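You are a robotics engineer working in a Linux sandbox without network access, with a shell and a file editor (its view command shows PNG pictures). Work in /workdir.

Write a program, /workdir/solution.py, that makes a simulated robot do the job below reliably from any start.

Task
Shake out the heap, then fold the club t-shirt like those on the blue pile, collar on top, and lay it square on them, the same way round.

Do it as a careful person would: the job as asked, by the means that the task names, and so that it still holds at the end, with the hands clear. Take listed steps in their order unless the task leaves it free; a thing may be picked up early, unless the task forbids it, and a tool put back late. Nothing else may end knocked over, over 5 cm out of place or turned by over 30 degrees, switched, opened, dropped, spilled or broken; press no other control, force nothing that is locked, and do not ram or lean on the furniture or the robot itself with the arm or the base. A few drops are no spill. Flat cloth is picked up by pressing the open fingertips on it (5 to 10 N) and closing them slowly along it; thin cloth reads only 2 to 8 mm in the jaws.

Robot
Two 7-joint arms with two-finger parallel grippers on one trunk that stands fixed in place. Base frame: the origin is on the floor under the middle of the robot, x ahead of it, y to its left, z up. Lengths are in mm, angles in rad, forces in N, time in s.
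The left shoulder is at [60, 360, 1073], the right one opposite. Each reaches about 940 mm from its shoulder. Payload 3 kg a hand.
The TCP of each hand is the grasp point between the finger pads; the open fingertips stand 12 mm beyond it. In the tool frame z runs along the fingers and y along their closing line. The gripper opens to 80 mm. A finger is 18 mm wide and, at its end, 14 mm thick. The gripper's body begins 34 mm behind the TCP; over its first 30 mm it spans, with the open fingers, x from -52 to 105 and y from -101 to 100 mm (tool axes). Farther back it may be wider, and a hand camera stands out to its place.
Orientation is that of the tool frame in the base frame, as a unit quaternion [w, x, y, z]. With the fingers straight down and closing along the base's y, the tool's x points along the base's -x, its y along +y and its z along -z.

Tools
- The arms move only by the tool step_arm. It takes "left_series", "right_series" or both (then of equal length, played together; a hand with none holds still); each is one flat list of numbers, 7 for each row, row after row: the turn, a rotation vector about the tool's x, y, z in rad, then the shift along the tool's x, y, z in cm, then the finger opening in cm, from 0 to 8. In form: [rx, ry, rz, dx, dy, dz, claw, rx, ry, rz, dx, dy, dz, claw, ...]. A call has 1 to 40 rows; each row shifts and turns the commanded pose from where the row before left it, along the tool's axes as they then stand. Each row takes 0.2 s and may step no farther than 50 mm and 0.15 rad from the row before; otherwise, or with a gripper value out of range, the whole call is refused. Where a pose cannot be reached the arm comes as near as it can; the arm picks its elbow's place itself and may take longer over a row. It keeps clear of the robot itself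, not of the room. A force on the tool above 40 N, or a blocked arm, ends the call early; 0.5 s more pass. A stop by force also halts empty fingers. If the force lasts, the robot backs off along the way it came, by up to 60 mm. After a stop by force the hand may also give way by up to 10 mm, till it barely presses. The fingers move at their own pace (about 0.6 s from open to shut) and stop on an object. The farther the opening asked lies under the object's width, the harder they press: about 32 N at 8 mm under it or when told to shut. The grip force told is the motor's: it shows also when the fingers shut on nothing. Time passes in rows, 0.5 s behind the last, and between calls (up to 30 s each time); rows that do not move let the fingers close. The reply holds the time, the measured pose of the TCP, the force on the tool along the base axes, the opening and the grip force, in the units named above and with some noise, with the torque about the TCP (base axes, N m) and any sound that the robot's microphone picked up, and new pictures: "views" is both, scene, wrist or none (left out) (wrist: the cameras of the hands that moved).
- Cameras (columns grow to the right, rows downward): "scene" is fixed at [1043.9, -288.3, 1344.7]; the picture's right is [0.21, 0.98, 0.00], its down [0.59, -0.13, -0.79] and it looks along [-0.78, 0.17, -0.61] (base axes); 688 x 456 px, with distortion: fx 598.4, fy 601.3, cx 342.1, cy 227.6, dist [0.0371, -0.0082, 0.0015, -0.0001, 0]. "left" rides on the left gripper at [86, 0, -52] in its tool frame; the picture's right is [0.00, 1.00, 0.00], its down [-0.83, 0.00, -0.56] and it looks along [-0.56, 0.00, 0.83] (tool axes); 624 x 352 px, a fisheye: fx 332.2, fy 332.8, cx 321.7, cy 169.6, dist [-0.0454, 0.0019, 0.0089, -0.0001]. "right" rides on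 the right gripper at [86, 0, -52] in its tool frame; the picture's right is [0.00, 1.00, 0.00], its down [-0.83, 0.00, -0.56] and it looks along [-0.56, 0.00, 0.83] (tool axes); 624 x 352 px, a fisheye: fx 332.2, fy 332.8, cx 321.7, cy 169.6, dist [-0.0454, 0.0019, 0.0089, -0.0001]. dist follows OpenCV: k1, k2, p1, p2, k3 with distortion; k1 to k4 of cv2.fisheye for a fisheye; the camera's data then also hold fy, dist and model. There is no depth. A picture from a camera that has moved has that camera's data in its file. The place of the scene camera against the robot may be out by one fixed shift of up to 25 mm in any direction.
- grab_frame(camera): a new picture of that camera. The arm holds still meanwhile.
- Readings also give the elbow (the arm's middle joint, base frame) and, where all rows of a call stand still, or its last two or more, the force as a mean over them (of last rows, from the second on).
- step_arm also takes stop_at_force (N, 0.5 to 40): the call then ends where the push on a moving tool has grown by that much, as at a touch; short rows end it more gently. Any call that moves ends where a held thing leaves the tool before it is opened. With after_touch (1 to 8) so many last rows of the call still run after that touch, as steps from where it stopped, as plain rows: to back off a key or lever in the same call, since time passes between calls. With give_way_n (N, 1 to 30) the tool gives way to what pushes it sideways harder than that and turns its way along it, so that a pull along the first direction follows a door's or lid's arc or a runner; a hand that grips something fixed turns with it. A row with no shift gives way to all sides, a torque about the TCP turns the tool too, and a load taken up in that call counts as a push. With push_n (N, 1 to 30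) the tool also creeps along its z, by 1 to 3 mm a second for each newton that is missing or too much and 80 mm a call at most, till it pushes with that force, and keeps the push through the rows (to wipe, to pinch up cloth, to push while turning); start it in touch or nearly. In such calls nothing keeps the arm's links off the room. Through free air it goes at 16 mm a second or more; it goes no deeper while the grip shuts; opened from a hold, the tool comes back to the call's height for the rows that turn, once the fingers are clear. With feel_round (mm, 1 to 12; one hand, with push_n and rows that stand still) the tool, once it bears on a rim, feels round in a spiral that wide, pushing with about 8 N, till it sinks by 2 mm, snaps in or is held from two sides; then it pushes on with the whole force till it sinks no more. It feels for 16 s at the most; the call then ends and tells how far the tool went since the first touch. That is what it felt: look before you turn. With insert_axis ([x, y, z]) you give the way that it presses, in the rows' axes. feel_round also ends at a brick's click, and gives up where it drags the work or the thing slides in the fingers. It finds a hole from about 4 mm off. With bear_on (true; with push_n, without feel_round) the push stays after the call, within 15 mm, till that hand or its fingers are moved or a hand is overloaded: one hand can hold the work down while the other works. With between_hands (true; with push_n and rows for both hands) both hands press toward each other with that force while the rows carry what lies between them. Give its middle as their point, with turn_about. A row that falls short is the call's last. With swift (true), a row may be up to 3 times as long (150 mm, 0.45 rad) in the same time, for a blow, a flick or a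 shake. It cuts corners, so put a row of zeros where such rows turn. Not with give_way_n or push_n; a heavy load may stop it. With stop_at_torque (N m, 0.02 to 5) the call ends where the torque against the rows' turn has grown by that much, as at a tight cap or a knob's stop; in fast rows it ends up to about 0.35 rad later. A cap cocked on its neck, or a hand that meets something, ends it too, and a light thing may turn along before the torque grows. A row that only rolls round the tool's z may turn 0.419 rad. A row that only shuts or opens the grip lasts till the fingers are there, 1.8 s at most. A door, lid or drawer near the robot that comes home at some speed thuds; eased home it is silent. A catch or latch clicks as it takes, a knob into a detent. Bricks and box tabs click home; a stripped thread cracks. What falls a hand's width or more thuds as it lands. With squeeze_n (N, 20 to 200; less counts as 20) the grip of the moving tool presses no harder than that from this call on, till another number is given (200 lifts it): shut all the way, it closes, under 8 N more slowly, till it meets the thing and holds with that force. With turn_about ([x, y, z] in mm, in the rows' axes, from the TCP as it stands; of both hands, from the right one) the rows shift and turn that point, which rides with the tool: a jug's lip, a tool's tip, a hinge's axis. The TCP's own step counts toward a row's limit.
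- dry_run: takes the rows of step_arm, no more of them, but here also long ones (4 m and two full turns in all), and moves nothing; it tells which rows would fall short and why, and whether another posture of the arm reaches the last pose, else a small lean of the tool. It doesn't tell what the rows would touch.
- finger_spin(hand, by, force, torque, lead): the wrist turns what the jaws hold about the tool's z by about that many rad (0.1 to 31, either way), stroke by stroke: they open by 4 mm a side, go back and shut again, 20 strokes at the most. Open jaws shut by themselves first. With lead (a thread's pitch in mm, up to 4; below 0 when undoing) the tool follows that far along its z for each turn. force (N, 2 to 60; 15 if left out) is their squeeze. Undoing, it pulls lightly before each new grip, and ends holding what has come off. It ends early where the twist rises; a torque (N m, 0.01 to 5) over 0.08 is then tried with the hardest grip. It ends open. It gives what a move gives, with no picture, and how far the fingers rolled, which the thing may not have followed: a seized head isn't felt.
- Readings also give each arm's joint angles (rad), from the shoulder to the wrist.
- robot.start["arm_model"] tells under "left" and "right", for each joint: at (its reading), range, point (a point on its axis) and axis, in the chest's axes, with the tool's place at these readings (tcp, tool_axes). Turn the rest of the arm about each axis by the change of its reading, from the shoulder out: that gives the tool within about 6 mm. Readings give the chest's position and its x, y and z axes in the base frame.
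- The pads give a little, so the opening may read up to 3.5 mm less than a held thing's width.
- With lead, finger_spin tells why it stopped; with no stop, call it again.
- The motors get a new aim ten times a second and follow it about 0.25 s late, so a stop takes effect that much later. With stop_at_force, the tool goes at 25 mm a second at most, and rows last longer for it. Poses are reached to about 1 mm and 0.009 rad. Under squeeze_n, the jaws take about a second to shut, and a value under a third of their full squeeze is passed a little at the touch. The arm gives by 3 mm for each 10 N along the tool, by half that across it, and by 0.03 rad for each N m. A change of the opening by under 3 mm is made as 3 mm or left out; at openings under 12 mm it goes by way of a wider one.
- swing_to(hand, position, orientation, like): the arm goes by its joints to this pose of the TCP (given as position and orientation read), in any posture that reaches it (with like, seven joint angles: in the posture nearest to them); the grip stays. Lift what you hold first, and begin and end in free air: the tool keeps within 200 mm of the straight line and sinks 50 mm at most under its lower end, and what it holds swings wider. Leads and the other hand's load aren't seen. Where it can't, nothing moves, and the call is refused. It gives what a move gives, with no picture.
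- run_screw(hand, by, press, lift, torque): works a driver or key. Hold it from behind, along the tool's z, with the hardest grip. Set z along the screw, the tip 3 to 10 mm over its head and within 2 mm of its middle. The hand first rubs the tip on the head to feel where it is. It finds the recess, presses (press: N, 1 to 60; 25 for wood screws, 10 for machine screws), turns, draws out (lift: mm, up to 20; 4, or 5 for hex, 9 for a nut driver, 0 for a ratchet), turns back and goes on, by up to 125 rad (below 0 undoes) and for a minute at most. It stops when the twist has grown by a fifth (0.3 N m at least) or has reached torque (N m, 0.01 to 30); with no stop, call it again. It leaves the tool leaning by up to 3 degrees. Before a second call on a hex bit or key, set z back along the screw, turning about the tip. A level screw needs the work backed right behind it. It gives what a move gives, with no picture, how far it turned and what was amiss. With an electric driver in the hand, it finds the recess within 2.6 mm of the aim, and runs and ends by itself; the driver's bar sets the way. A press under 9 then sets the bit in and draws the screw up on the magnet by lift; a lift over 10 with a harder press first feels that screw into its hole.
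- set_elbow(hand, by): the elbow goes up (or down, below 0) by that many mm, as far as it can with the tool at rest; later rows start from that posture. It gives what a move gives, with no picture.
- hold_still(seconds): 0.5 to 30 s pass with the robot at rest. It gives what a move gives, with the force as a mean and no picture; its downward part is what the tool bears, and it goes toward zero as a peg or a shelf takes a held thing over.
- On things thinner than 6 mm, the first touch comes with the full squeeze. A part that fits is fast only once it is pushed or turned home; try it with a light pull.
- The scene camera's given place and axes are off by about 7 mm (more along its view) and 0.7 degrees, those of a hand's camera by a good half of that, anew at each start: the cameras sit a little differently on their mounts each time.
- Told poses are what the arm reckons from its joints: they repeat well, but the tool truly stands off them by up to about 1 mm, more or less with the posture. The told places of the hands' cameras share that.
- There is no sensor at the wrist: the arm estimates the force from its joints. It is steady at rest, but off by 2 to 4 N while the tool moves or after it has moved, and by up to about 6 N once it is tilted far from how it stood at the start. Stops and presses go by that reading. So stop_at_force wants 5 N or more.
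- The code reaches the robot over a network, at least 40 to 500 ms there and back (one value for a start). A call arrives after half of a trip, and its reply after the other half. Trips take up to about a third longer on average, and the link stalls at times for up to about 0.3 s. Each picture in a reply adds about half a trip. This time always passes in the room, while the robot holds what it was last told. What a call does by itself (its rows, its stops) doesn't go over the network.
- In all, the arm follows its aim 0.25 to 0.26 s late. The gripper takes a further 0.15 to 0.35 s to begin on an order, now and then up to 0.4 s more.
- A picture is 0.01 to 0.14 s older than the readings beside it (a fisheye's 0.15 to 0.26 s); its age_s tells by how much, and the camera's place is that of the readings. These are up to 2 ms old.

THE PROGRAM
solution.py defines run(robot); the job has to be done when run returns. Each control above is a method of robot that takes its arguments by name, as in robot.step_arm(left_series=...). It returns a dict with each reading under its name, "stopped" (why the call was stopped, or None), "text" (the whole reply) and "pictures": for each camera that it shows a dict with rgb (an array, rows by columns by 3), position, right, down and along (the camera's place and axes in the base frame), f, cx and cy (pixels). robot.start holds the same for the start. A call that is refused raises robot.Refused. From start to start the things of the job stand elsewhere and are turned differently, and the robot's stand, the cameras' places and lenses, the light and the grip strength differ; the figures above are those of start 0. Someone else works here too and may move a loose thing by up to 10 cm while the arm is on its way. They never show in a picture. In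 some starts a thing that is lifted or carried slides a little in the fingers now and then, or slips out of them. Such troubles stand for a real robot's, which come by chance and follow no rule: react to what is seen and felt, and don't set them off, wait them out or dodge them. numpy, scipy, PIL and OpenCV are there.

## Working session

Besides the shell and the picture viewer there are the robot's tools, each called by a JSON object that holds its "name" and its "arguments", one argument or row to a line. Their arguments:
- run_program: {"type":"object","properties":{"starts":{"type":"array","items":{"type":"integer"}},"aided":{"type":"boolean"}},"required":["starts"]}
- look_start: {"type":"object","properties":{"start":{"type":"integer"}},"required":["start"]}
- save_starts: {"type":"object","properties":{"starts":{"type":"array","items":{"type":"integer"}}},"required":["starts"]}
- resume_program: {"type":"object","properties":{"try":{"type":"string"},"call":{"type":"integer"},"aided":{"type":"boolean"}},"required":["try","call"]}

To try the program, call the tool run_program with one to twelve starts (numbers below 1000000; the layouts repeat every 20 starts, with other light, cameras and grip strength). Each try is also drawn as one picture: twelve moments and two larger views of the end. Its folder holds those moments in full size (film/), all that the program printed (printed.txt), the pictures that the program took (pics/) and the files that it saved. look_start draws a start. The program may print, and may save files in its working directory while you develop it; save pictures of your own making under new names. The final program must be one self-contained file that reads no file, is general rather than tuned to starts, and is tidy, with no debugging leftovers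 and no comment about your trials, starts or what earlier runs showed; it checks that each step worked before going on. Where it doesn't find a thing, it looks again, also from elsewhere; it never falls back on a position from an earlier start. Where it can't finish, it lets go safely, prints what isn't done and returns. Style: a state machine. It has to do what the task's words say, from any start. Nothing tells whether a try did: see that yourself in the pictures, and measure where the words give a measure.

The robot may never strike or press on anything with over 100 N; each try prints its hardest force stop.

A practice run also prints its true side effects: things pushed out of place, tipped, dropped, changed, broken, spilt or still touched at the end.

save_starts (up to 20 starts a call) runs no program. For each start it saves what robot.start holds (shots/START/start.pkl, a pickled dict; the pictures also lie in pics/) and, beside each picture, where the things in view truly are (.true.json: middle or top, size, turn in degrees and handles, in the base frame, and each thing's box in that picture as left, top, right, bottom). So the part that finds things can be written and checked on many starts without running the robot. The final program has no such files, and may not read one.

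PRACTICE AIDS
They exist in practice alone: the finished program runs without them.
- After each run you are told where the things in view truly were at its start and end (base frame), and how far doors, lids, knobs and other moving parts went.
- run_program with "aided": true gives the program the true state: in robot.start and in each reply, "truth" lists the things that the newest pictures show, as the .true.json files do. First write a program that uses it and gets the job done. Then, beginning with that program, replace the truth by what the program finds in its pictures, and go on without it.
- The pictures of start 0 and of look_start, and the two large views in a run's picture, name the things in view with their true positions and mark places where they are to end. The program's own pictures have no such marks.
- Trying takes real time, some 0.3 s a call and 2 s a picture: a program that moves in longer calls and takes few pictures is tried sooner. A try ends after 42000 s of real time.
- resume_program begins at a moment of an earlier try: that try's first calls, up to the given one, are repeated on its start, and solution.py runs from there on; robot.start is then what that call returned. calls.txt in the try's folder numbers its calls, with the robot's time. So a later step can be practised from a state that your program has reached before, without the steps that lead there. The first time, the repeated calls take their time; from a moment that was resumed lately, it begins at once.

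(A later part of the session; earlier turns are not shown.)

```bash
cd /workdir && cat core.py
```

```text
"""Shakes out a t-shirt, folds it like those on the pile and lays it on them.

The pile's board is slid aside to free the table. The shirt is hung from its lowest corners
and laid out until it lies face down; both sides are folded in; the strip is lifted by its
shoulders and doubled onto the pile; the board is slid back. Lengths in mm, angles in degrees.
"""
import cv2
import numpy as np
from scipy.ndimage import map_coordinates
from scipy.optimize import least_squares
from scipy.spatial.transform import Rotation

HANDS = ('left', 'right')
SIDE = {'left': 1, 'right': -1}
SHOULDER = {h: np.array([60., 360. * SIDE[h], 1073.]) for h in HANDS}
DOWN = np.diag([-1., 1., -1.])          # fingers straight down, closing along y
CAMERA = np.array([86., 0., -52.])      # a hand's camera in its tool frame
CAMERA_TILT = 34
WRIST_REACH = 680

TABLE, BOARD_TOP, PILE_TOP = 740., 755., 796.
TABLE_NEAR, TABLE_RIGHT, TABLE_LEFT = 430., -520., 730.
BOARD_SIZE, FOLDED_SIZE = (300., 260.), (244., 215.)
FOLD = FOLDED_SIZE[1] / 2               # from the shirt's middle line to a side fold
HEM_FOLD = FOLD - 10                    # the hem end is folded narrower, to lie hidden
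NEAR_FOLD_X = 465.

# Half of the shirt's outline: (from the hem towards the collar, from the middle line).
HEM, ARMPIT, CUFF, SLEEVE, SEAM, NECK, NAPE = (np.array(p, float) for p in (
    (0, 180), (282, 180), (248, 207), (350, 268), (422, 152), (465, 54), (447, 0)))
OPEN_HALF = np.array([HEM, ARMPIT, CUFF, SLEEVE, SEAM, NECK, NAPE])
FOLDED_HALF = np.array([(0, HEM_FOLD), (232, FOLD), (442, FOLD), NECK, NAPE])

CELL = 2.
GX, GY = np.meshgrid(np.arange(300, 1100, CELL), np.arange(-620, 820, CELL), indexing='ij')
GRID = np.stack([GX, GY], -1)
ON_TABLE = (GX > TABLE_NEAR - 25) & (GY > TABLE_RIGHT) & (GY < TABLE_LEFT)


class Lost(Exception):
    """The cloth is not, or no longer, in a hand that should hold it."""


class Stuck(Exception):
    """The job cannot go on."""


# ---------------------------------------------------------------- geometry

def V(*values):
    return np.array(values, float)


def norm(v):
    return np.linalg.norm(v, axis=-1)


def unit(v):
    return np.asarray(v, float) / (norm(v) + 1e-9)


def at(p, z):
    return V(p[0], p[1], z)


def heading(v):
    return np.degrees(np.arctan2(v[1], v[0]))


def towards(angle):
    return V(np.cos(np.radians(angle)), np.sin(np.radians(angle)))


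def wrap(angle, middle=0., period=360.):
    return (angle - middle + period / 2) % period - period / 2 + middle


def turn(axis, angle):
    return Rotation.from_rotvec(np.asarray(axis, float) * np.radians(angle)).as_matrix()


def rotvec(R):
    return Rotation.from_matrix(R).as_rotvec()


def to_table(pose, points):
    """Points given in the frame of pose = (x, y, heading), as places on the table."""
    return pose[:2] + np.asarray(points, float) @ turn([0, 0, 1], pose[2])[:2, :2].T


def to_local(pose, points):
    return (np.asarray(points, float) - pose[:2]) @ turn([0, 0, 1], pose[2])[:2, :2]


def rectangle(size):
    return np.array([(1, 1), (-1, 1), (-1, -1), (1, -1)]) * V(*size) / 2


def outline(left, right):
    return np.vstack([left, right[::-1] * [1, -1]])


def tool(yaw, pitch=0.):
    """Fingers down, turned by yaw; with pitch above 0 they lean away from the camera's side."""
    return turn([0, 0, 1], yaw) @ turn([0, -1, 0], pitch) @ DOWN


def in_reach(hand, p, R):
    wrist = p - 207 * R[:, 2] - SHOULDER[hand]
    along = wrist @ R[:, 2]
    return np.hypot(along, norm(wrist - along * R[:, 2]) - 88) < WRIST_REACH


def lean(hand, p, yaw):
    """Fingers down, leaning away from the shoulder no more than the reach demands."""
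    axis = np.cross(unit((p - SHOULDER[hand]) * [1, 1, 0]), [0, 0, 1])
    R, step = tool(yaw), turn(axis, 2)
    for _ in range(45):
        if in_reach(hand, p, R):
            break
        R = step @ R
    return R


# ---------------------------------------------------------------- arms

class Arms:
    """Collects rows for both hands and plays them with step_arm."""

    def __init__(self, robot):
        self.robot, self.reply = robot, robot.start
        self.pose = {h: self.measured(h) for h in HANDS}
        self.yaw = {h: heading(-self.pose[h][1][:, 0]) for h in HANDS}
        self.gap = {h: 80. for h in HANDS}
        self.rows = {h: [] for h in HANDS}

    def measured(self, hand):
        w, x, y, z = self.reply[hand + '_orientation']
        return V(*self.reply[hand + '_position']), Rotation.from_quat([x, y, z, w]).as_matrix()

    def pos(self, hand):
        return self.pose[hand][0].copy()

    def holds(self, hand):
        return self.gap[hand] == 0 and self.reply[hand + '_finger_gap'] > 0.9

    def row(self, hand, p, R):
        p0, R0 = self.pose[hand]
        self.rows[hand].append([*rotvec(R0.T @ R), *(R0.T @ (p - p0) / 10), self.gap[hand] / 10])
        self.pose[hand] = p, R

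    def wait(self, hand, rows):
        for _ in range(rows):
            self.row(hand, *self.pose[hand])

    def grip(self, hands, *gaps):
        self.level()
        for h in hands:
            for self.gap[h] in gaps:
                self.wait(h, 1)

    def level(self):
        longest = max(len(rows) for rows in self.rows.values())
        for h in HANDS:
            if self.rows[h]:
                self.wait(h, longest - len(self.rows[h]))

    def line(self, hand, p, yaw, R):
        """Seven poses from the present one to p, leaning as needed, or ending in R."""
        (p0, R0), yaw0 = self.pose[hand], self.yaw[hand]
        shares = np.linspace(0, 1, 7)
        places = p0 + np.outer(shares, p - p0)
        leans = [lean(hand, q, yaw0 + s * (yaw - yaw0)) for q, s in zip(places, shares)]
        first = rotvec(R0 @ leans[0].T)
        last = np.zeros(3) if R is None else rotvec(R @ leans[-1].T)
        extra = Rotation.from_rotvec(first + np.outer(shares, last - first))
        return places, extra * Rotation.from_matrix(leans)

    def move(self, goals, yaws=None, tools=None, step=49., rows=1):
        """Straight moves of the hands in goals, which start and arrive together."""
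        yaws, tools = {**self.yaw, **(yaws or {})}, tools or {}
        if len(goals) > 1:
            longest = max(len(self.rows[h]) for h in goals)
            for h in goals:
                self.wait(h, longest - len(self.rows[h]))
        lines = {h: self.line(h, V(*p), yaws[h], tools.get(h)) for h, p in goals.items()}
        turns = {h: (Rs[:-1].inv() * Rs[1:]).as_rotvec() for h, (_, Rs) in lines.items()}
        costs = [np.maximum(norm(np.diff(lines[h][0], axis=0)) / step, norm(turns[h]) / 0.145)
                 for h in goals]
        total = np.r_[0, np.cumsum(np.max(costs, axis=0) + 1e-9)]
        rows = max(rows, int(np.ceil(total[-1] - 1e-6)))
        for s in np.interp(np.linspace(0, total[-1], rows + 1)[1:], total, np.arange(7)):
            k = min(int(s), 5)
            for h, (places, Rs) in lines.items():
                R = Rs[k] * Rotation.from_rotvec(turns[h][k] * (s - k))
                self.row(h, places[k] + (places[k + 1] - places[k]) * (s - k), R.as_matrix())
        self.yaw = yaws

    def to(self, hand, p, yaw=None, R=None, **options):
        self.move({hand: p}, {} if yaw is None else {hand: yaw}, {hand: R}, **options)

    def play(self, views=None, **options):
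        """Sends the collected rows; tells whether they all ran."""
        self.level()
        rows = {h: r for h, r in self.rows.items() if r}
        self.rows = {h: [] for h in HANDS}
        count = max(map(len, rows.values()), default=0)
        for i in range(0, count, 40):
            series = {h + '_series': np.ravel(r[i:i + 40]).tolist() for h, r in rows.items()}
            if views and i + 40 >= count:
                series['views'] = views
            self.reply = self.robot.step_arm(**series, **options)
            if self.reply['stopped']:
                break
        for h in rows:
            p, R = self.measured(h)
            astray = norm(p - self.pose[h][0]) > 10 or norm(rotvec(R.T @ self.pose[h][1])) > 0.07
            if astray or self.reply['stopped']:
                self.pose[h] = p, R
                self.yaw[h] = wrap(heading(R[:, 1]) - 90, self.yaw[h] if astray is False else -60)
        return not self.reply['stopped']


# ---------------------------------------------------------------- vision

def project(camera, points):
    """Pixel coordinates of points in a hand's fisheye picture."""
    d = points - V(*camera['position'])
    x, y, z = (d @ V(*camera[axis]) for axis in ('right', 'down', 'along'))
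    r = np.hypot(x, y) + 1e-9
    angle = np.arctan2(r, z)
    scale = angle * np.polyval([*camera['dist'][3::-1], 1], angle ** 2) / r
    u, v = camera['f'] * x * scale + camera['cx'], camera['fy'] * y * scale + camera['cy']
    return (np.where(angle < 1.25, c, -1e4).astype(np.float32) for c in (u, v))


class PlanView:
    """What the hand cameras show on a level plane at height z, as masks over GRID."""

    def __init__(self, cameras, z):
        views, votes = 0, 0
        for camera in cameras:
            u, v = project(camera, np.dstack([GX, GY, np.full_like(GX, z)]))
            rows, columns = camera['rgb'].shape[:2]
            aside = np.abs(u - camera['cx'])
            fingers = (v > 228) & (aside > 80) & (aside < 160 + 0.9 * (v - 228))
            seen = (u > 1) & (u < columns - 2) & (v > 1) & (v < rows - 2) & ~fingers & ON_TABLE
            picture = cv2.GaussianBlur(camera['rgb'], (0, 0), 0.7)
            r, g, b = cv2.split(cv2.remap(picture, u, v, cv2.INTER_LINEAR).astype(np.float32))
            blueness = (b - r) / (b + r + 12)
            blueness -= np.percentile(blueness[seen], 35) if seen.any() else 0
            votes = votes + seen * np.array([blueness > 0.40, blueness > 0.17, blueness < -0.06])
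            views = views + seen
        self.seen = views > 0
        self.blue, self.covered = (votes[:2] == views) & self.seen
        self.yellow = votes[2] > 0


def blobs(mask):
    """The connected parts of a mask with their holes filled, the largest first."""
    mask = cv2.morphologyEx(mask.astype(np.uint8), cv2.MORPH_OPEN, np.ones((3, 3)))
    contours = cv2.findContours(mask, cv2.RETR_EXTERNAL, cv2.CHAIN_APPROX_NONE)[0]
    contours = sorted(contours, key=cv2.contourArea, reverse=True)[:4]
    return [cv2.drawContours(np.zeros_like(mask), [c], 0, 1, -1) > 0 for c in contours]


def paint(polygon):
    cells = (polygon - GRID[0, 0])[:, ::-1] / CELL
    return cv2.fillPoly(np.zeros(GX.shape, np.uint8), [np.int32(np.round(cells))], 1) > 0


def area(mask):
    return mask.sum() * CELL ** 2


def overlap(a, b):
    return (a & b).sum() / max(1, (a | b).sum())


def along_edges(polygon, spacing=6.):
    return np.vstack([np.linspace(p, q, int(norm(q - p) / spacing) + 1, endpoint=False)
                      for p, q in zip(polygon, np.roll(polygon, -1, 0))])


def edge_distance(mask):
    """A function giving the distance of table places from the mask's edge, below 0 inside."""
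    outside, inside = (cv2.distanceTransform(m.astype(np.uint8), cv2.DIST_L2, 5) for m in (~mask, mask))
    field = cv2.GaussianBlur(CELL * (outside - inside), (0, 0), 1).astype(float)
    return lambda p: map_coordinates(field, ((p - GRID[0, 0]) / CELL).T, order=1, mode='nearest')


def fit_outline(polygon, mask, headings):
    """The pose (x, y, heading) in which the polygon best matches the mask."""
    coarse, half, shrink = 4 * CELL, 48, 4
    small = cv2.resize(mask.astype(np.float32), None, fx=1 / shrink, fy=1 / shrink, interpolation=cv2.INTER_AREA)
    small, middle, best = np.pad(small, half), polygon.mean(0), (-np.inf, None)
    for angle in headings:
        corners = to_table(V(0, 0, angle), polygon - middle)
        inside = np.zeros((2 * half + 1,) * 2, np.float32)
        cv2.fillPoly(inside, [np.int32(np.round(corners[:, ::-1] / coarse + half))], 1)
        weights = 2 * inside - cv2.dilate(inside, np.ones((11, 11)))
        _, score, _, (column, row) = cv2.minMaxLoc(cv2.matchTemplate(small, weights, cv2.TM_CCORR))
        if score > best[0]:
            place = GRID[0, 0] + coarse * V(row, column) + (coarse - CELL) / 2
            best = score, V(*to_table(V(*place, angle), -middle), angle)
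    distance, points = edge_distance(mask), along_edges(polygon)
    return least_squares(lambda pose: distance(to_table(pose, points)), best[1], loss='cauchy', f_scale=5.,
                         x_scale=[1, 1, 0.3], max_nfev=30).x


def corner(mask, direction, near=None):
    """The mask's outermost point in a direction, and the way from it into the cloth."""
    points = GRID[mask]
    around = points
    if near is not None:
        distance = norm(points - near)
        around = points[distance < distance.min() + 60]
    depth = around @ unit(direction)
    tip = around[depth > depth.max() - 3].mean(0)
    return tip, unit(points[norm(points - tip) < 45].mean(0) - tip)


class Shirt:
    """The shirt as it lies: its mask, and the outline that fits it best."""

    def __init__(self, mask, view):
        self.mask, self.points = mask, GRID[mask]
        core = cv2.erode(mask.astype(np.uint8), np.ones((9, 9))) > 0
        self.face_up = area(core & view.yellow) > 250
        self.print_place = GRID[core & view.yellow].mean(0) if self.face_up else None

    def match(self, left, right, headings):
        polygon = outline(left, right)
        pose = fit_outline(polygon, self.mask, headings)
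        score = overlap(paint(to_table(pose, polygon)), self.mask)
        if self.face_up and norm(to_local(pose, self.print_place) - (305, 0)) > 75:
            score -= 0.15
        return score, pose

    def misfit(self, pose, points):
        return np.abs(edge_distance(self.mask)(to_table(pose, points))).max()


# ---------------------------------------------------------------- sliding the pile

PUSHES = (90, -90, 0)       # ways of a push in the board's frame: to its left, its right, ahead


def slid(pose, way, length, swing):
    """The board's pose after a push along an arc that turns it by swing."""
    chord = length * np.sinc(swing / 360)
    course = np.radians(pose[2] + way + swing / 2)
    return np.array([pose[0] + chord * np.cos(course), pose[1] + chord * np.sin(course), pose[2] + swing])


def next_push(pose, goal, slack, least_y):
    """The first of at most two pushes that bring the board nearest to the goal, or None."""
    way, length, bend = (a.ravel() for a in np.meshgrid(PUSHES, np.arange(0, 451, 18.), np.linspace(-1, 1, 9)))
    swing = np.degrees(length * bend / 230)
    effort = 0.5 * (length > 0) + length / 600 + np.abs(swing) / 100

    def miss(poses):
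        errors = (np.abs(poses[k] - goal[k]) / slack[k] for k in range(3))
        return sum(np.maximum(e - 0.4, 0) ** 2 + 0.3 * e for e in errors)

    if (np.abs(pose - goal) < slack).all():
        return None
    first = slid(pose, way, length, swing)
    second = slid(first[:, :, None], way, length, swing)
    allowed = (length > 0) & (first[0] > 540) & (first[0] < 720) & (first[1] > least_y) & (first[1] < 545)
< truncated lines 371-516 >
...(h) for h in hands):
            raise Lost('the cloth is not in the fingers')
        if not ran and 'stop_at_force' not in options:
            raise Lost('a hand was stopped')

    def shake(self, hands):
        a = self.arms
        for h in hands:
            p, R = a.pose[h]
            for swing in (-1, -1.3, -0.3, 0.6, 0, -1, -1.3, -0.6, 0):
                a.row(h, p + V(70 * swing, 0, -25 * abs(swing)), R)
        self.carry(hands, swift=True)

    def let_go(self, hands, gap=40.):
        a = self.arms
        a.grip(hands, gap)
        a.move({h: a.pos(h) + (0, 0, 95) for h in hands}, tools={h: a.pose[h][1] for h in hands})

    def hang_and_trail(self, length):
        """The right hand lifts what it holds, shakes it and trails it out to the right."""
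        a = self.arms
        a.to('right', a.pos('right') + (0, 0, 140))
        a.to('right', (630, 80, TABLE + length + 70), 40)
        self.carry(['right'])
        self.shake(['right'])
        a.to('right', (610, length - 270, TABLE + length - 30), step=35)
        a.to('right', (610, -270, TABLE + 75), 0, step=42)
        a.to('right', (610, -340, TABLE + 35), step=35)
        self.let_go(['right'])

    def lift_pair(self, spots, span, middle, height, lead=0.):
        """Pinches two corners and holds them up across the robot's front, span apart."""
        a = self.arms
        line = spots['left'][0] - spots['right'][0]
        swing = wrap(heading(V(-lead, span)) - heading(line))
        self.pinch(spots, swing)
        self.swing_pair(V(620, middle, TABLE + height), swing, min(span, norm(a.pos('left') - a.pos('right'))))

    def swing_pair(self, goal, swing, span):
        """Carries both hands to either side of goal, turning them together by swing."""
        a = self.arms
        a.move({h: a.pos(h) + (0, 0, 90) for h in HANDS})
        start, line, yaws = (a.pos('left') + a.pos('right')) / 2, a.pos('left') - a.pos('right'), dict(a.yaw)
        for share in np.linspace(0, 1, 2 + int(abs(swing) / 35))[1:]:
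            half = at(towards(heading(line) + share * swing), 0) * (norm(line) + share * (span - norm(line))) / 2
            centre = start + share * (goal - start)
            a.move({h: centre + SIDE[h] * half for h in HANDS}, {h: yaws[h] + share * swing for h in HANDS})
        self.carry(HANDS)

    def tauten(self, most):
        """Draws the hands apart until the cloth pulls or they are most apart."""
        a = self.arms
        line = a.pos('left') - a.pos('right')
        if norm(line) < most - 10:
            a.move({h: a.pos(h) + SIDE[h] * unit(line) * (most - norm(line)) / 2 for h in HANDS}, step=15)
            self.carry(HANDS, stop_at_force=5)
            if a.reply['stopped']:
                a.move({h: a.pos(h) - SIDE[h] * unit(line) * 8 for h in HANDS})
                self.carry(HANDS)

    def fold_over(self, ends, step=30.):
        """Carries the held edge over in an arch to {hand: place}, and lets go."""
        a = self.arms
        starts = {h: a.pos(h) for h in ends}
        for share, rise in ((0.12, 0.17), (0.4, 0.40), (0.62, 0.40), (0.85, 0.2), (1, 0)):
            a.move({h: at(starts[h][:2] + share * (end - starts[h][:2]),
                          TABLE + max(32, 14 + rise * norm(end - starts[h][:2]))) for h, end in ends.items()},
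                   step=step)
        self.carry(ends)
        self.let_go(list(ends), 30.)

    def lay_out(self, ys, flaps, depth):
        """Trails the hanging shirt onto the table towards the robot. flaps tells for each hand
        how much cloth, up to the near fold, is then turned over."""
        a = self.arms
        least = min(flaps.values())
        self.shake(HANDS)
        a.move({h: (905 - 0.5 * (flaps[h] - least), ys[h], TABLE + depth + flaps[h] - least) for h in HANDS}, step=35)
        a.move({h: (NEAR_FOLD_X + 45 - flaps[h] + least, ys[h], TABLE + 95) for h in HANDS}, step=38)
        a.move({h: (NEAR_FOLD_X - flaps[h] + 8, ys[h], TABLE + 32) for h in HANDS}, step=30)
        if least > 0:
            self.fold_over({h: V(NEAR_FOLD_X + flaps[h] - 8, ys[h]) for h in HANDS})
        else:
            a.move({h: a.pos(h) - (0, 14 * SIDE[h], 0) for h in HANDS})
            self.let_go(HANDS)

    # ---- states

    def find_pile(self):
        self.rest('right')
        self.see_pile()
        self.home = self.board.copy()
        return self.clear_table

    def clear_table(self):
        if self.slide_pile((610, 525, 0), (35, 25, 22), 0)[1] > 60:
            raise Stuck('the pile could not be slid aside')
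        return self.shake_out

    def shake_out(self):
        """Takes the heap by its top, shakes it and trails it out."""
        a = self.arms
        self.lifts += 1
        if self.lifts > 9:
            raise Stuck('the shirt could not be shaken out')
        shirt = self.see_shirt()
        if shirt is None:
            raise Stuck('the shirt was not found')
        middle = shirt.points[np.argmin(norm(shirt.points - shirt.points.mean(0)))]
        self.rest('left')
        for height in (92, 55, 14):
            a.gap['right'] = 50.
            a.to('right', at(middle, TABLE + height + 75), 0)
            a.to('right', at(middle, TABLE + height))
            a.grip(['right'], 0.)
            a.to('right', at(middle, TABLE + height + 40))
            a.play()
            if a.holds('right'):
                self.hang_and_trail(430)
                return self.hang_from_tip
        return self.shake_out

    def hang_from_tip(self):
        """Hangs the shirt from the corner that hung lowest, and trails it out again."""
        self.lifts += 1
        shirt = self.shirt if self.fresh else self.see_shirt()
        if shirt is None or self.lifts > 9:
            return self.shake_out
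        self.rest('left')
        self.pinch({'right': corner(shirt.mask, V(0, 1))})
        self.hang_and_trail(560)
        return self.stretch_ends

    def stretch_ends(self):
        """Stretches the shirt between its two ends, a hem corner and the opposite sleeve."""
        shirt = self.see_shirt()
        if shirt is None:
            return self.shake_out
        spots = {h: corner(shirt.mask, V(0, SIDE[h])) for h in HANDS}
        if norm(spots['left'][0] - spots['right'][0]) < 380:
            self.fresh = True
            return self.hang_from_tip
        self.lift_pair(spots, 560, -30, 440)
        self.tauten(550)
        self.lay_out({h: self.arms.pos(h)[1] for h in HANDS}, dict(left=0, right=0), 370)
        return self.spread

    def spread(self):
        """Lays the shirt out by two neighbouring corners until it lies flat and face down."""
        shirt = self.see_shirt()
        self.lays += 1
        if shirt is None:
            return self.shake_out
        if self.lays > 16:
            raise Stuck('the shirt could not be laid flat')
        score, pose, far = self.identify(shirt)
        if far and not shirt.face_up and self.lies_ready(shirt, pose, far):
            self.shirt_pose, self.far = pose, far
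            return self.fold_far_side
        if score > 0.74:
            self.lay_by_side(shirt, pose, far)
            return self.spread
        spots = self.neighbours(shirt)
        if spots is None:
            self.fresh = True
            return self.hang_from_tip
        self.lift_pair(spots, 400, -40, 560)
        self.tauten(350)
        self.lay_out({h: self.arms.pos(h)[1] for h in HANDS}, dict(left=60, right=60), 450)
        return self.spread

    def identify(self, shirt):
        """How well and in which pose the outline fits; and, if the shirt lies crosswise with
        its near side folded in, which side (1 or -1) is the open one."""
        fits = [(*shirt.match(OPEN_HALF, OPEN_HALF, range(start, start + 90, 10)), 0) for start in (-45, 45, 135, 225)]
        fits += [(*shirt.match(OPEN_HALF, FOLDED_HALF, range(-120, -59, 10)), 1),
                 (*shirt.match(FOLDED_HALF, OPEN_HALF, range(60, 121, 10)), -1)]
        return max(fits, key=lambda fit: fit[0])

    def lies_ready(self, shirt, pose, far):
        side = np.linspace((15, HEM[1]), (230, HEM[1]), 8)
        hem = np.linspace((0, HEM[1] - 15), (0, -HEM_FOLD + 35), 8)
        top = np.array([SEAM, (442, FOLD), NECK, NECK * (1, -1), (449, 15 - FOLD)])
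        fold = np.linspace((200, -FOLD), (415, -FOLD), 8)
        tail = np.linspace((40, -HEM_FOLD), (200, -FOLD), 6)
        self.errors = [shirt.misfit(pose, part * (1, far)) for part in (side, hem, top, fold, tail)]
        return all(np.array(self.errors) < (14, 20, 15, 13, 20))

    def side_corners(self, shirt, pose, side):
        return [corner(shirt.mask, to_table(pose, way) - pose[:2], to_table(pose, place * (1, side)))
                for place, way in ((HEM, (-1, side)), (SLEEVE, (0.9, side)))]

    def lay_by_side(self, shirt, pose, far):
        """Lifts the shirt by a hem corner and the sleeve above it, lays it crosswise and
        folds the held side in."""
        options = []
        for side in [far] if far else (1, -1):
            pair = self.side_corners(shirt, pose, side)
            for hem_hand, spots in (('left', dict(zip(HANDS, pair))), ('right', dict(zip(HANDS, pair[::-1])))):
                swing = abs(wrap(heading(spots['left'][0] - spots['right'][0]) - 90))
                stretch = max(norm(spots[h][0] - SHOULDER[h][:2]) for h in HANDS)
                flips = side == SIDE[hem_hand]
                cost = max(swing - 85, 0) + max(stretch - 830, 0) + 25 * (flips != shirt.face_up)
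                options.append((cost - 0.1 * (pair[0][0][0] + pair[1][0][0]) / 2, hem_hand, spots))
        _, hem_hand, spots = min(options, key=lambda option: option[0])
        held = {h: np.abs(to_local(pose, tip + 20 * inward)) for h, (tip, inward) in spots.items()}
        flaps = {h: max(30, held[h][1] - (HEM_FOLD if h == hem_hand else FOLD)) for h in HANDS}
        span = abs(held['left'][0] - held['right'][0])
        left_y = 125 if hem_hand == 'left' else 50
        lead = flaps['left'] - flaps['right']
        self.lift_pair(spots, np.hypot(span, lead), left_y - span / 2, 600, lead)
        self.lay_out(dict(left=left_y, right=left_y - span), flaps, 410)

    def neighbours(self, shirt):
        """Two corners that lie about a side's length apart, as far from the robot as may be."""
        hull = cv2.convexHull(shirt.points.astype(np.float32))
        polygon = cv2.approxPolyDP(hull, 14, True)[:, 0].astype(float)
        middle, best = shirt.points.mean(0), (np.inf, None)
        tips = []
        for before, p, after in zip(np.roll(polygon, 1, 0), polygon, np.roll(polygon, -1, 0)):
            tips.append((corner(shirt.mask, unit(p - before) + unit(p - after), p), unit(p - before) @ unit(p - after)))
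        for (left, sharp_left) in tips:
            for (right, sharp_right) in tips:
                line = left[0] - right[0]
                if line[1] <= 0 or not 240 < norm(line) < 430:
                    continue
                beyond = (shirt.points - left[0]) @ towards(heading(line) - 90)
                cost = (min(beyond.max(), -beyond.min()) + 0.5 * abs(norm(line) - 350)
                        - 0.5 * (left[0][0] + right[0][0]) - 40 * (sharp_left + sharp_right))
                if cost < best[0]:
                    best = cost, dict(left=left, right=right)
        return best[1] if area(shirt.mask) > 40000 else None

    def fold_far_side(self):
        pose, far = self.shirt_pose, self.far
        pair = self.side_corners(self.shirt, pose, far)
        spots = dict(zip(HANDS, pair if far == 1 else pair[::-1]))
        self.pinch(spots)
        ends = {}
        for h in HANDS:
            u, v = to_local(pose, self.arms.pos(h)[:2])
            line = np.interp(u, (0, 232), (HEM_FOLD, FOLD))
            ends[h] = to_table(pose, (u, far * (2 * line - abs(v) + 8)))
        self.fold_over(ends)
        self.tucks = 0
        return self.check_strip

    def check_strip(self):
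        shirt = self.see_shirt()
        if shirt is None:
            return self.shake_out
        score, pose = shirt.match(FOLDED_HALF, FOLDED_HALF, self.shirt_pose[2] + V(-8, 0, 8))
        self.shirt_pose = pose
        local = to_local(pose, shirt.points)
        self.errors = [score, local[:, 1].min(), local[:, 1].max(), local[:, 0].min(), local[:, 0].max()]
        return self.bring_pile

    def bring_pile(self):
        self.rest('right')
        self.see_pile()
        self.slide_pile((600, 365, -30), (25, 15, 10), 350)
        return self.lay_on_pile

    def lay_on_pile(self):
        """Lifts the strip by its shoulders and doubles it onto the pile, hem first."""
        a = self.arms
        pile = fit_outline(rectangle(FOLDED_SIZE), PlanView(self.pile_cameras, PILE_TOP - 4).blue
                           & paint(to_table(self.board, rectangle(BOARD_SIZE))), [self.board[2]])
        self.pile = pile
        pose, half = self.shirt_pose, FOLD - 16
        inward = -towards(pose[2])
        spots = {h: corner(self.shirt.mask & (np.abs(to_local(pose, GRID)[..., 1] + SIDE[h] * half) < 5), -inward)[0]
                 for h in HANDS}
        swing = wrap(pile[2] + 180 - pose[2])
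        yaw = wrap(pose[2] + 90, -40 - swing / 2, 180)
        self.pinch({h: (spots[h], inward) for h in HANDS}, yaws=dict(left=yaw, right=yaw))
        grasp = np.mean([to_local(pose, a.pos(h)[:2])[0] for h in HANDS])
        self.swing_pair(at(to_table(pile, (40, -130)), PILE_TOP + grasp + 50), swing, 2 * half)

        def path(along, height, **options):
            a.move({h: at(to_table(pile, (along, SIDE[h] * half)), PILE_TOP + height) for h in HANDS}, **options)

        path(112, grasp + 40, step=20)
        for h in HANDS:
            a.wait(h, 4)
        path(112, grasp + 5, step=20)
        path(-125, 232, step=22)
        path(-20, 150, step=25)
        path(FOLDED_SIZE[0] / 2 - (NECK[0] - grasp), 36, step=25)
        self.carry(HANDS)
        self.let_go(HANDS, 30.)
        self.placed = True
        return self.check_result

    def check_result(self):
        self.rest('right')
        self.see_pile()
        return self.return_pile

    def return_pile(self):
        self.slide_pile(self.home, (16, 16, 8), self.home[1] - 60)
        return None

    def recover(self):
        a = self.arms
        held = [h for h in HANDS if a.holds(h)]
        a.rows = {h: [] for h in HANDS}
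        self.let_go(HANDS)
        a.play()
        return self.spread

    def run(self, state=None):
        state = state or self.find_pile
        self.fresh = False
        while state:
            fresh = self.fresh
            try:
                state = state()
            except Lost as trouble:
                print(trouble)
                state = self.recover
            except Stuck as trouble:
                print('Not done:', trouble)
                state = None
            self.fresh = self.fresh and not fresh


def run(robot):
    Job(robot).run()
```

```bash
cd /workdir && sed -n 368,520p core.py
```

```text
    first = slid(pose, way, length, swing)
    second = slid(first[:, :, None], way, length, swing)
    allowed = (length > 0) & (first[0] > 540) & (first[0] < 720) & (first[1] > least_y) & (first[1] < 545)
    cost = np.where(allowed, effort + 0.02 * np.sqrt(miss(first)) + (effort + miss(second)).min(1), np.inf)
    k = np.argmin(cost)
    return (way[k], length[k], swing[k]) if cost[k] < miss(pose) + 1 else None


# ---------------------------------------------------------------- the job

class Job:
    """Each state is a method that does one step, checks it and returns the next state."""

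    def __init__(self, robot):
        self.robot, self.arms = robot, Arms(robot)
        self.home = self.board = self.pile = None
        self.shirt = self.shirt_pose = None
        self.lifts = self.lays = self.tucks = self.placings = 0
        self.placed = False

    # ---- looking

    def aim(self, hand, target, height=525.):
        a = self.arms
        radial = unit(target - SHOULDER[hand][:2])
        yaw = 0.6 * heading(radial)
        for back in range(60, 400, 15):
            R = tool(yaw, np.degrees(np.arctan2(back, height)) - CAMERA_TILT)
            p = at(target - back * towards(yaw), TABLE + height) - R @ CAMERA
            if in_reach(hand, p, R):
                break
        a.gap[hand] = 80.
        return p, yaw, R

    def look(self, targets, height=525.):
        a = self.arms
        poses = {h: self.aim(h, V(*target), height) for h, target in targets.items()}
        a.move(*({h: pose[k] for h, pose in poses.items()} for k in range(3)))
        for h in targets:
            a.wait(h, 1)
        if not a.play(views='wrist'):
            raise Lost('a hand was stopped on its way up')
        return [a.reply['pictures'][h] for h in targets]

    def rest(self, hand):
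        self.arms.to(hand, (450, 420 * SIDE[hand], 1130), 0)

    def see_pile(self):
        """Finds the board and the pile on it, looking from several places if need be."""
        guess = V(640, 150) if self.board is None else self.board[:2]
        for shift in ((0, 0), (0, 0), (0, 150), (0, -120), (80, 0), (0, 300)):
            target = np.clip(guess + shift, (520, -40), (800, 560))
            cameras = self.look({'left': target}, 500.)
            view = PlanView(cameras, BOARD_TOP)
            board = fit_outline(rectangle(BOARD_SIZE), view.covered, range(-90, 90, 10))
            face = paint(to_table(board, rectangle(BOARD_SIZE)))
            fits = np.abs(edge_distance(view.covered & view.seen)(
                to_table(board, along_edges(rectangle(BOARD_SIZE))))) < 7
            if fits.mean() < 0.55:
                continue
            guess = board[:2]
            if norm(guess - target) > 110:
                continue
            plane = paint(to_table(board, rectangle(V(*FOLDED_SIZE) - 30))) & view.yellow
            if self.board is not None:
                board[2] = wrap(board[2], self.board[2], 180)
            elif plane.any() and to_local(board, GRID[plane].mean(0))[0] > 0:
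                board[2] = wrap(board[2] + 180)
            self.board, self.pile_cameras = board, cameras
            return
        raise Stuck('the pile was not found')

    def see_shirt(self):
        """Finds the shirt on the table, looking from several places if need be."""
        self.shirt = None
        for shift in ((0, 0), (110, -120), (-60, 160)):
            targets = {'left': V(640, 70) + shift, 'right': V(640, -260) + shift}
            view = PlanView(self.look(targets), TABLE + 5)
            board = paint(to_table(self.board, rectangle(V(*BOARD_SIZE) + 16)))
            shadow = paint(to_table(self.board + (0, 50, 0), rectangle(V(*BOARD_SIZE) + 16)))
            parts = blobs(cv2.morphologyEx((view.blue & ~board & ~shadow).astype(np.uint8),
                                           cv2.MORPH_CLOSE, np.ones((3, 3))))
            if parts and area(parts[0]) > 6000:
                self.shirt = Shirt(parts[0], view)
                return self.shirt
        return None

    # ---- sliding the pile

    def push(self, way, length, swing):
        a = self.arms
        depth = BOARD_SIZE[0 if way == 0 else 1] / 2
        offset = -np.clip(16000 * np.radians(swing) / length, -65, 65)
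        tilt = -35 if self.placed else -26

        def finger(share, back, z=BOARD_TOP + 2, **options):
            pose = slid(self.board, way, length * share, swing * share) + (0, 0, way)
            yaw = wrap(pose[2] - 180, -60) if way != -90 else wrap(pose[2] - 180, 90)
            a.to('left', at(to_table(pose, (-depth - 5 - back, offset)), z), yaw, tool(yaw, tilt), **options)

        a.gap['left'] = 80.
        finger(0, 25, TABLE + 170)
        finger(0, 25)
        for share in np.linspace(0, 1, int(length / 33) + 2):
            finger(share, 9)
        finger(1, 30)
        finger(1, 30, TABLE + 190)
        end = slid(self.board, way, length, swing)
        if a.play():
            self.board = end
        else:
            a.to('left', a.pos('left') + (0, 0, 170), R=a.pose['left'][1])

    def slide_pile(self, goal, slack, least_y):
        for _ in range(6):
            push = next_push(self.board, V(*goal), V(*slack), least_y)
            if push is None:
                break
            self.push(*push)
            self.see_pile()
        return np.abs(self.board - goal)

    # ---- handling cloth

    def pinch(self, spots, swing=0., floor=TABLE, opening=44., yaws=None):
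        """Pinches up the cloth at {hand: (tip, way into the cloth)}. The hands are turned so
        that they can later turn by swing."""
        a, poses = self.arms, {}
        yaws = dict(yaws or {})
        for h, (tip, inward) in spots.items():
            p = at(tip + 20 * inward, floor + 12)
            radial = heading(p - SHOULDER[h])
            if not in_reach(h, p - 12 * at(towards(radial), 0), DOWN):
                yaws[h] = radial
            yaws.setdefault(h, wrap(heading(inward), radial - 25 - swing / 2, 180))
            R = lean(h, p, yaws[h])
            poses[h] = at(p, floor - 12 * R[2, 2] + 9 * abs(R[2, 0])), R
            a.gap[h] = opening
        tools = {h: R for h, (p, R) in poses.items()}
        for rise, rows in ((70, 1), (12, 1), (0, 2)):
            a.move({h: p + (0, 0, rise) for h, (p, R) in poses.items()}, yaws, tools, rows=rows)
        a.grip(spots, opening / 2, 0.)
        a.move({h: p + (0, 0, 22) for h, (p, R) in poses.items()}, tools=tools)
        self.carry(spots)

    def carry(self, hands, **options):
        """Plays the rows and makes sure that the cloth is still held."""
        ran = self.arms.play(**options)
        if not all(self.arms.holds(h) for h in hands):
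            raise Lost('the cloth is not in the fingers')
        if not ran and 'stop_at_force' not in options:
            raise Lost('a hand was stopped')
```

```bash
cd /workdir && cat tools/tail.py tools/build.sh tools/two.sh tools/tops.py; cat sim/run.py; wc -l sim/*.py; cat f1.txt | cut -c1-170 | head -120
```

```text
# ================================================================ practice only
import sys as _sys, time as _time
_T0 = _time.time()
_play = Arms.play
def _noisy_play(self, views=None, **options):
    want = {h: self.pose[h][0] for h in HANDS if self.rows[h]}; n = max(map(len, self.rows.values())); t = self.reply['t']
    ok = _play(self, views, **options); L = self.reply
    f = _sys._getframe(1); name = f.f_code.co_name if f.f_code.co_name != 'carry' else f.f_back.f_code.co_name
    if n: print(f" {name[:9]} n{n} {L['t']:.0f}+{L['t'] - t - n * .2:.1f}", *[f"{h[0]}{np.round(L[h + '_position']).astype(int).tolist()}e{norm(V(*L[h + '_position']) - want[h]):.0f} g{L[h + '_finger_gap']:.1f}".replace(', ', ',') for h in want], (L['stopped'] or '')[8:70])
    return ok
Arms.play = _noisy_play
def _trace(name):
    f = getattr(Job, name)
    def g(self, *a):
        r = f(self, *a); L = self.arms.reply
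        if name == 'identify': print('  fit', round(r[0], 2), np.round(r[1]), r[2], 'up' if a[0].face_up else 'down', 'area', int(area(a[0].mask) / 1000))
        elif name == 'lies_ready': print('  ready', r, np.round(self.errors))
        elif name == 'check_strip': print('  strip', np.round(self.errors, 2))
        elif name == 'see_pile': print('  board', np.round(self.board), [(t['centre'][:2], round(t['yaw'] + 90)) for t in L.get('truth') or [] if t['name'] == 'shirt board'])
        elif name == 'see_shirt':
            for t in L.get('truth') or []:
                if t['name'] == 'club t-shirt': print('  own', str(np.array(t['own_corners'] + [t['neck']], int).tolist()).replace(' ', ''), t.get('lies_open'))
        else: print('==', name, '->', r and r.__name__, f'r{_time.time() - _T0:.0f}')
        return r
    g.__name__ = name; setattr(Job, name, g)
for _n in 'identify lies_ready check_strip see_pile see_shirt clear_table shake_out hang_from_tip stretch_ends spread fold_far_side bring_pile lay_on_pile check_result return_pile'.split(): _trace(_n)
#!/bin/bash
cd /workdir; cat core.py tools/tail.py > dev.py
#!/bin/bash
# two.sh prog s1 seed1 s2 seed2
cd /workdir; (python3 sim/run.py $1 $2 $3 > f1.txt 2>&1 & python3 sim/run.py $1 $4 $5 > f2.txt 2>&1; wait)
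python3 -c "
import cv2,numpy as np
cv2.imwrite('view/a.png',np.concatenate([cv2.imread('fruns/$2_$3/film.png'),cv2.imread('fruns/$4_$5/film.png')]))"
import sys,glob; sys.path.insert(0,'/workdir/tools')
from geo import *; from mont import mont
def tops(run,s=2.0,x0=380,x1=960,y0=-420,y1=420,z=743):
    out=[]
    for f in sorted(glob.glob(run+'/pics/*_left.png' if 'fruns' not in run else run+'/*_left.png')):
        g=f.replace('_left','_right')
        try: L,R=load(f),load(g)
        except Exception: continue
        if not(L['position'][2]>1150 and L['along'][2]<-.95 and R['along'][2]<-.95 and R['position'][2]>1150 and abs(L['position'][1]+R['position'][1])<30): continue
        a,b=(ortho(c,z,x0,x1,y0,y1,s) for c in(L,R)); k=a.shape[1]//2
        out.append((f.split('/')[-1][:3],a,b,grid(np.concatenate([a[:,:k],b[:,k:]],1),x1,y1,s)))
    return out
if __name__=='__main__':
    T=[(r[-7:]+' '+t[0],t[3]) for r in sys.argv[1:] for t in tops(r)]
    mont([t[1] for t in T],'/workdir/view/a.png',4,1,[t[0] for t in T])
import sys,time,importlib.util; sys.path.insert(0,'/workdir/sim')
from fake import *
def load(path):
    sp=importlib.util.spec_from_file_location('sol',path); m=importlib.util.module_from_spec(sp); sp.loader.exec_module(m); return m
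CL=dict(h=16.,c=12.,seam=.6,comp=.12)
if __name__=='__main__':
    st=int(sys.argv[2]); seed=int(sys.argv[3]) if len(sys.argv)>3 else st; out=f'/workdir/fruns/{st}_{seed}'; os.system(f'rm -rf {out}')
    r=Fake(st,seed,out,**CL); r.heap(seed); t=time.time()
    try: load(sys.argv[1]).run(r)
    finally: print('real',round(time.time()-t),r.score()); r.save_film(out+'/film.png'); pickle.dump((r.snap,r.film),open(out+'/snap.pkl','wb'))
  234 sim/cloth.py
  208 sim/fake.py
  197 sim/jit.py
   33 sim/kin.py
   10 sim/run.py
  682 total
 look n6 2+0.8 l[620,154,1157]e1 g80.0 r[450,-420,1130]e1 g80.0 
  board [648. 225.  13.] [([646.0, 224.0], 13)]
 push n28 9+1.5 l[595,368,930]e1 g80.0 
 look n15 13+1.1 l[623,528,1155]e1 g80.0 
  board [629. 522.  -6.] [([628.0, 521.0], -6)]
== clear_table -> shake_out r3
 look n11 17+1.2 l[584,86,1186]e0 g80.0 r[620,-262,1180]e1 g80.0 
  own [[611,-330,741],[562,-292,741],[709,-171,741],[723,-212,769],[640,-159,788]] None
 shake_out n10 20+1.5 l[449,420,1130]e1 g80.0 r[638,-210,871]e1 g0.0 
 shake_out n5 22+1.0 r[638,-211,835]e1 g2.0 
 hang_and_ n12 26+1.1 r[630,80,1240]e1 g2.0 
 shake n9 28+1.0 r[630,79,1239]e1 g2.0 
== shake_out -> hang_from_tip r16
 look n32 36+1.1 l[583,86,1186]e1 g80.0 r[620,-262,1180]e1 g80.0 
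  own [[730,34,741],[548,33,741],[555,-32,741],[690,-173,741],[580,-286,776]] None
 pinch n18 41+1.5 l[450,420,1130]e0 g80.0 r[617,67,774]e1 g2.8 
 hang_and_ n13 45+1.1 r[630,80,1370]e0 g2.8 
 shake n9 48+1.0 r[630,79,1369]e1 g2.8 
== hang_from_tip -> stretch_ends r36
 look n41 58+2.1 l[583,86,1186]e1 g80.0 r[620,-262,1180]e1 g80.0 
  own [[555,-206,741],[602,-337,746],[575,-24,778],[617,31,763],[659,23,750]] None
 pinch n20 63+1.5 l[637,35,774]e1 g7.5 r[596,-374,774]e1 g3.0 
 swing_pai n10 66+1.1 l[621,176,1180]e0 g7.5 r[620,-236,1180]e1 g3.0 
 tauten n5 69+1.6 l[621,210,1181]e35 g7.5 r[619,-270,1179]e35 g3.0 in row 3 (left hand): the force on the tool changed by as much
 tauten n1 70+1.0 l[620,203,1180]e1 g7.5 r[619,-263,1180]e0 g3.0 
 shake n9 73+1.0 l[621,202,1180]e1 g7.5 r[619,-263,1180]e1 g3.0 
== stretch_ends -> spread r62
 look n43 84+2.1 l[583,86,1185]e1 g80.0 r[620,-262,1181]e0 g80.0 
  own [[626,13,741],[539,-134,741],[596,-23,745],[438,212,741],[538,190,769]] None
  fit 0.46 [ 565. -144.  100.] -1 up area 63
 pinch n17 89+1.5 l[641,74,774]e1 g5.9 r[504,-136,774]e0 g6.1 
 swing_pai n12 92+1.1 l[620,85,1299]e1 g5.9 r[620,-165,1300]e0 g6.1 
 tauten n4 94+1.6 l[620,115,1300]e20 g5.9 r[621,-195,1300]e20 g6.1 in row 3 (right hand): the force on the tool changed by as muc
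 tauten n1 96+0.9 l[620,106,1300]e1 g5.9 r[621,-187,1300]e1 g6.1 
 shake n9 98+1.1 l[620,106,1300]e1 g5.9 r[620,-186,1300]e1 g6.1 
 fold_over n37 107+1.1 l[516,107,772]e1 g5.9 r[517,-187,772]e0 g6.1 
== spread -> spread r97
 look n11 110+1.0 l[583,85,1186]e1 g80.0 r[620,-262,1180]e0 g80.0 
  own [[558,52,756],[549,-139,742],[572,78,759],[733,30,744],[529,138,763]] None
  fit 0.45 [ 596.  185. -104.] 1 down area 61
  ready False [109.  71. 142.  68.  19.]
 pinch n18 115+1.5 l[712,42,774]e1 g3.2 r[505,-169,774]e1 g4.1 
 swing_pai n12 119+1.1 l[619,108,1299]e1 g3.2 r[620,-189,1300]e1 g4.1 
 tauten n2 121+1.6 l[619,135,1299]e1 g3.2 r[621,-214,1300]e1 g4.1 
 shake n9 124+1.0 l[618,134,1300]e1 g3.2 r[621,-214,1300]e1 g4.1 
 fold_over n37 132+1.1 l[516,135,772]e1 g3.2 r[518,-215,772]e1 g4.1 
== spread -> spread r124
 look n11 135+1.1 l[583,86,1185]e1 g80.0 r[620,-262,1181]e0 g80.0 
  own [[437,-64,769],[454,-259,741],[679,-195,741],[508,121,787],[633,80,759]] None
  fit 0.62 [ 516. -310.   85.] -1 up area 84
 pinch n21 141+1.5 l[591,106,774]e1 g2.6 r[661,-174,774]e1 g2.4 
 swing_pai n11 144+1.0 l[617,104,1299]e1 g2.6 r[622,-184,1300]e0 g2.4 
 tauten n3 146+1.6 l[616,135,1300]e1 g2.6 r[623,-214,1300]e0 g2.4 
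 shake n9 149+1.0 l[617,135,1299]e1 g2.6 r[623,-214,1300]e1 g2.4 
 fold_over n37 158+1.2 l[516,135,772]e1 g2.6 r[517,-215,772]e0 g2.4 
== spread -> spread r148
 look n20 163+1.0 l[583,86,1185]e1 g80.0 r[620,-262,1181]e1 g80.0 
  own [[736,34,781],[719,-192,746],[608,-197,782],[547,245,743],[553,73,773]] None
  fit 0.6 [ 578. -181.   86.] -1 down area 82
  ready False [ 42.  28. 140.  25.  25.]
 pinch n18 168+1.5 l[541,231,774]e1 g4.3 r[743,30,776]e1 g4.7 
 swing_pai n14 172+1.1 l[621,102,1300]e0 g4.3 r[619,-182,1300]e1 g4.7 
 tauten n3 174+1.7 l[620,134,1300]e1 g4.3 r[619,-215,1299]e1 g4.7 
 shake n9 177+1.0 l[621,135,1299]e1 g4.3 r[619,-215,1300]e0 g4.7 
 fold_over n37 186+1.1 l[517,135,772]e1 g4.3 r[517,-215,772]e0 g4.7 
== spread -> spread r175
 look n11 189+1.0 l[583,85,1185]e2 g80.0 r[619,-262,1181]e1 g80.0 
  own [[554,-191,796],[580,-305,741],[739,-42,741],[553,113,786],[546,150,755]] None
  fit 0.68 [ 568. -296.   94.] -1 up area 94
 pinch n18 194+1.6 l[728,-36,774]e1 g3.0 r[574,-277,774]e0 g3.5 
 swing_pai n12 197+1.0 l[618,103,1300]e1 g3.0 r[622,-183,1300]e0 g3.5 
 tauten n3 200+1.6 l[618,134,1300]e1 g3.0 r[622,-215,1300]e0 g3.5 
 shake n9 202+1.0 l[617,135,1299]e1 g3.0 r[622,-215,1300]e1 g3.5 
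 fold_over n37 211+1.2 l[516,134,772]e1 g3.0 r[516,-215,772]e1 g3.5 
== spread -> spread r198
 look n11 214+1.0 l[583,85,1185]e1 g80.0 r[620,-262,1181]e1 g80.0 
  own [[562,-221,776],[541,-206,756],[560,81,758],[790,-16,776],[627,160,741]] None
  fit 0.75 [ 440. -258.   69.] -1 down area 104
  ready False [77. 82. 15. 33. 83.]
 pinch n17 219+1.5 l[784,-25,777]e1 g2.4 r[579,-216,774]e1 g9.3 
 swing_pai n14 223+1.1 l[573,51,1340]e2 g2.4 r[665,-204,1340]e1 g9.3 
 shake n9 226+1.0 l[573,51,1340]e1 g2.4 r[666,-204,1340]e1 g9.3 
 fold_over n44 237+2.1 l[588,50,771]e1 g2.4 r[487,-202,772]e0 g9.3 
== spread -> spread r223
 look n12 240+1.0 l[584,86,1185]e0 g80.0 r[620,-262,1181]e0 g80.0 
  own [[492,-363,773],[520,-321,741],[715,-53,755],[617,-77,751],[490,39,753]] None
  fit 0.63 [ 586.   61. -119.] 1 down area 87
  ready False [ 19.  38. 139. 136.  49.]
 pinch n17 245+1.6 l[709,-48,774]e1 g4.7 r[569,-331,774]e1 g5.3 
 swing_pai n12 248+1.0 l[619,118,1300]e1 g4.7 r[621,-198,1300]e0 g5.3 
 tauten n2 250+1.2 l[618,135,1300]e1 g4.7 r[621,-214,1300]e1 g5.3 
 shake n9 253+1.1 l[619,134,1300]e1 g4.7 r[622,-214,1300]e1 g5.3 
 fold_over n37 261+1.1 l[516,134,772]e1 g4.7 r[517,-215,771]e1 g5.3 
== spread -> spread r246
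 look n11 265+1.0 l[583,85,1185]e1 g80.0 r[620,-262,1180]e0 g80.0 
  own [[519,-247,760],[585,-220,758],[537,38,752],[741,-84,749],[614,117,747]] None
  fit 0.55 [572. 166. -88.] 1 down area 75
  ready False [112. 108. 126.  13.   8.]
 pinch n20 270+1.5 l[720,-83,776]e1 g4.5 r[518,-257,774]e0 g7.3 
 swing_pai n12 274+1.1 l[618,93,1299]e1 g4.5 r[622,-173,1300]e1 g7.3 
 tauten n3 276+1.9 l[617,126,1300]e9 g4.5 r[622,-206,1300]e9 g7.3 in row 3 (left hand): the force on the tool changed by as much
 tauten n1 277+1.0 l[618,118,1300]e1 g4.5 r[622,-198,1300]e1 g7.3 
 shake n9 280+1.0 l[618,118,1300]e1 g4.5 r[622,-198,1300]e1 g7.3 
 fold_over n37 289+1.1 l[518,118,772]e1 g4.5 r[517,-198,772]e0 g7.3 
== spread -> spread r278
 look n11 292+1.1 l[584,86,1185]e1 g80.0 r[620,-262,1180]e0 g80.0 
  own [[531,-160,788],[444,-126,743],[740,-98,756],[526,104,745],[587,117,750]] None
  fit 0.58 [ 357. -260.   60.] -1 up area 79
 pinch n21 298+1.5 l[733,-84,776]e1 g4.3 r[468,-186,774]e1 g12.2 
 swing_pai n13 301+1.0 l[620,102,1300]e1 g4.3 r[620,-182,1300]e0 g12.2 
 tauten n3 303+1.4 l[620,120,1300]e15 g4.3 r[620,-200,1300]e14 g12.2 in row 3 (left hand): the force on the tool changed by as much
 tauten n1 304+1.0 l[619,112,1300]e1 g4.3 r[620,-193,1300]e0 g12.2 
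 shake n9 307+1.0 l[619,113,1300]e1 g4.3 r[620,-193,1299]e1 g12.2 
 fold_over n37 316+1.2 l[516,112,771]e1 g4.3 r[517,-193,772]e0 g12.2 
== spread -> spread r310
 look n11 319+1.0 l[583,86,1185]e1 g80.0 r[620,-262,1180]e1 g80.0 
  own [[461,-239,747],[529,-310,741],[598,-13,755],[635,-136,741],[563,-26,742]] None
  fit 0.41 [ 572.    4. -135.] 1 down area 52
  ready False [ 31.  34. 156. 139.  99.]
 pinch n25 326+1.6 l[633,-94,774]e1 g4.3 r[544,-294,774]e0 g6.3 
```

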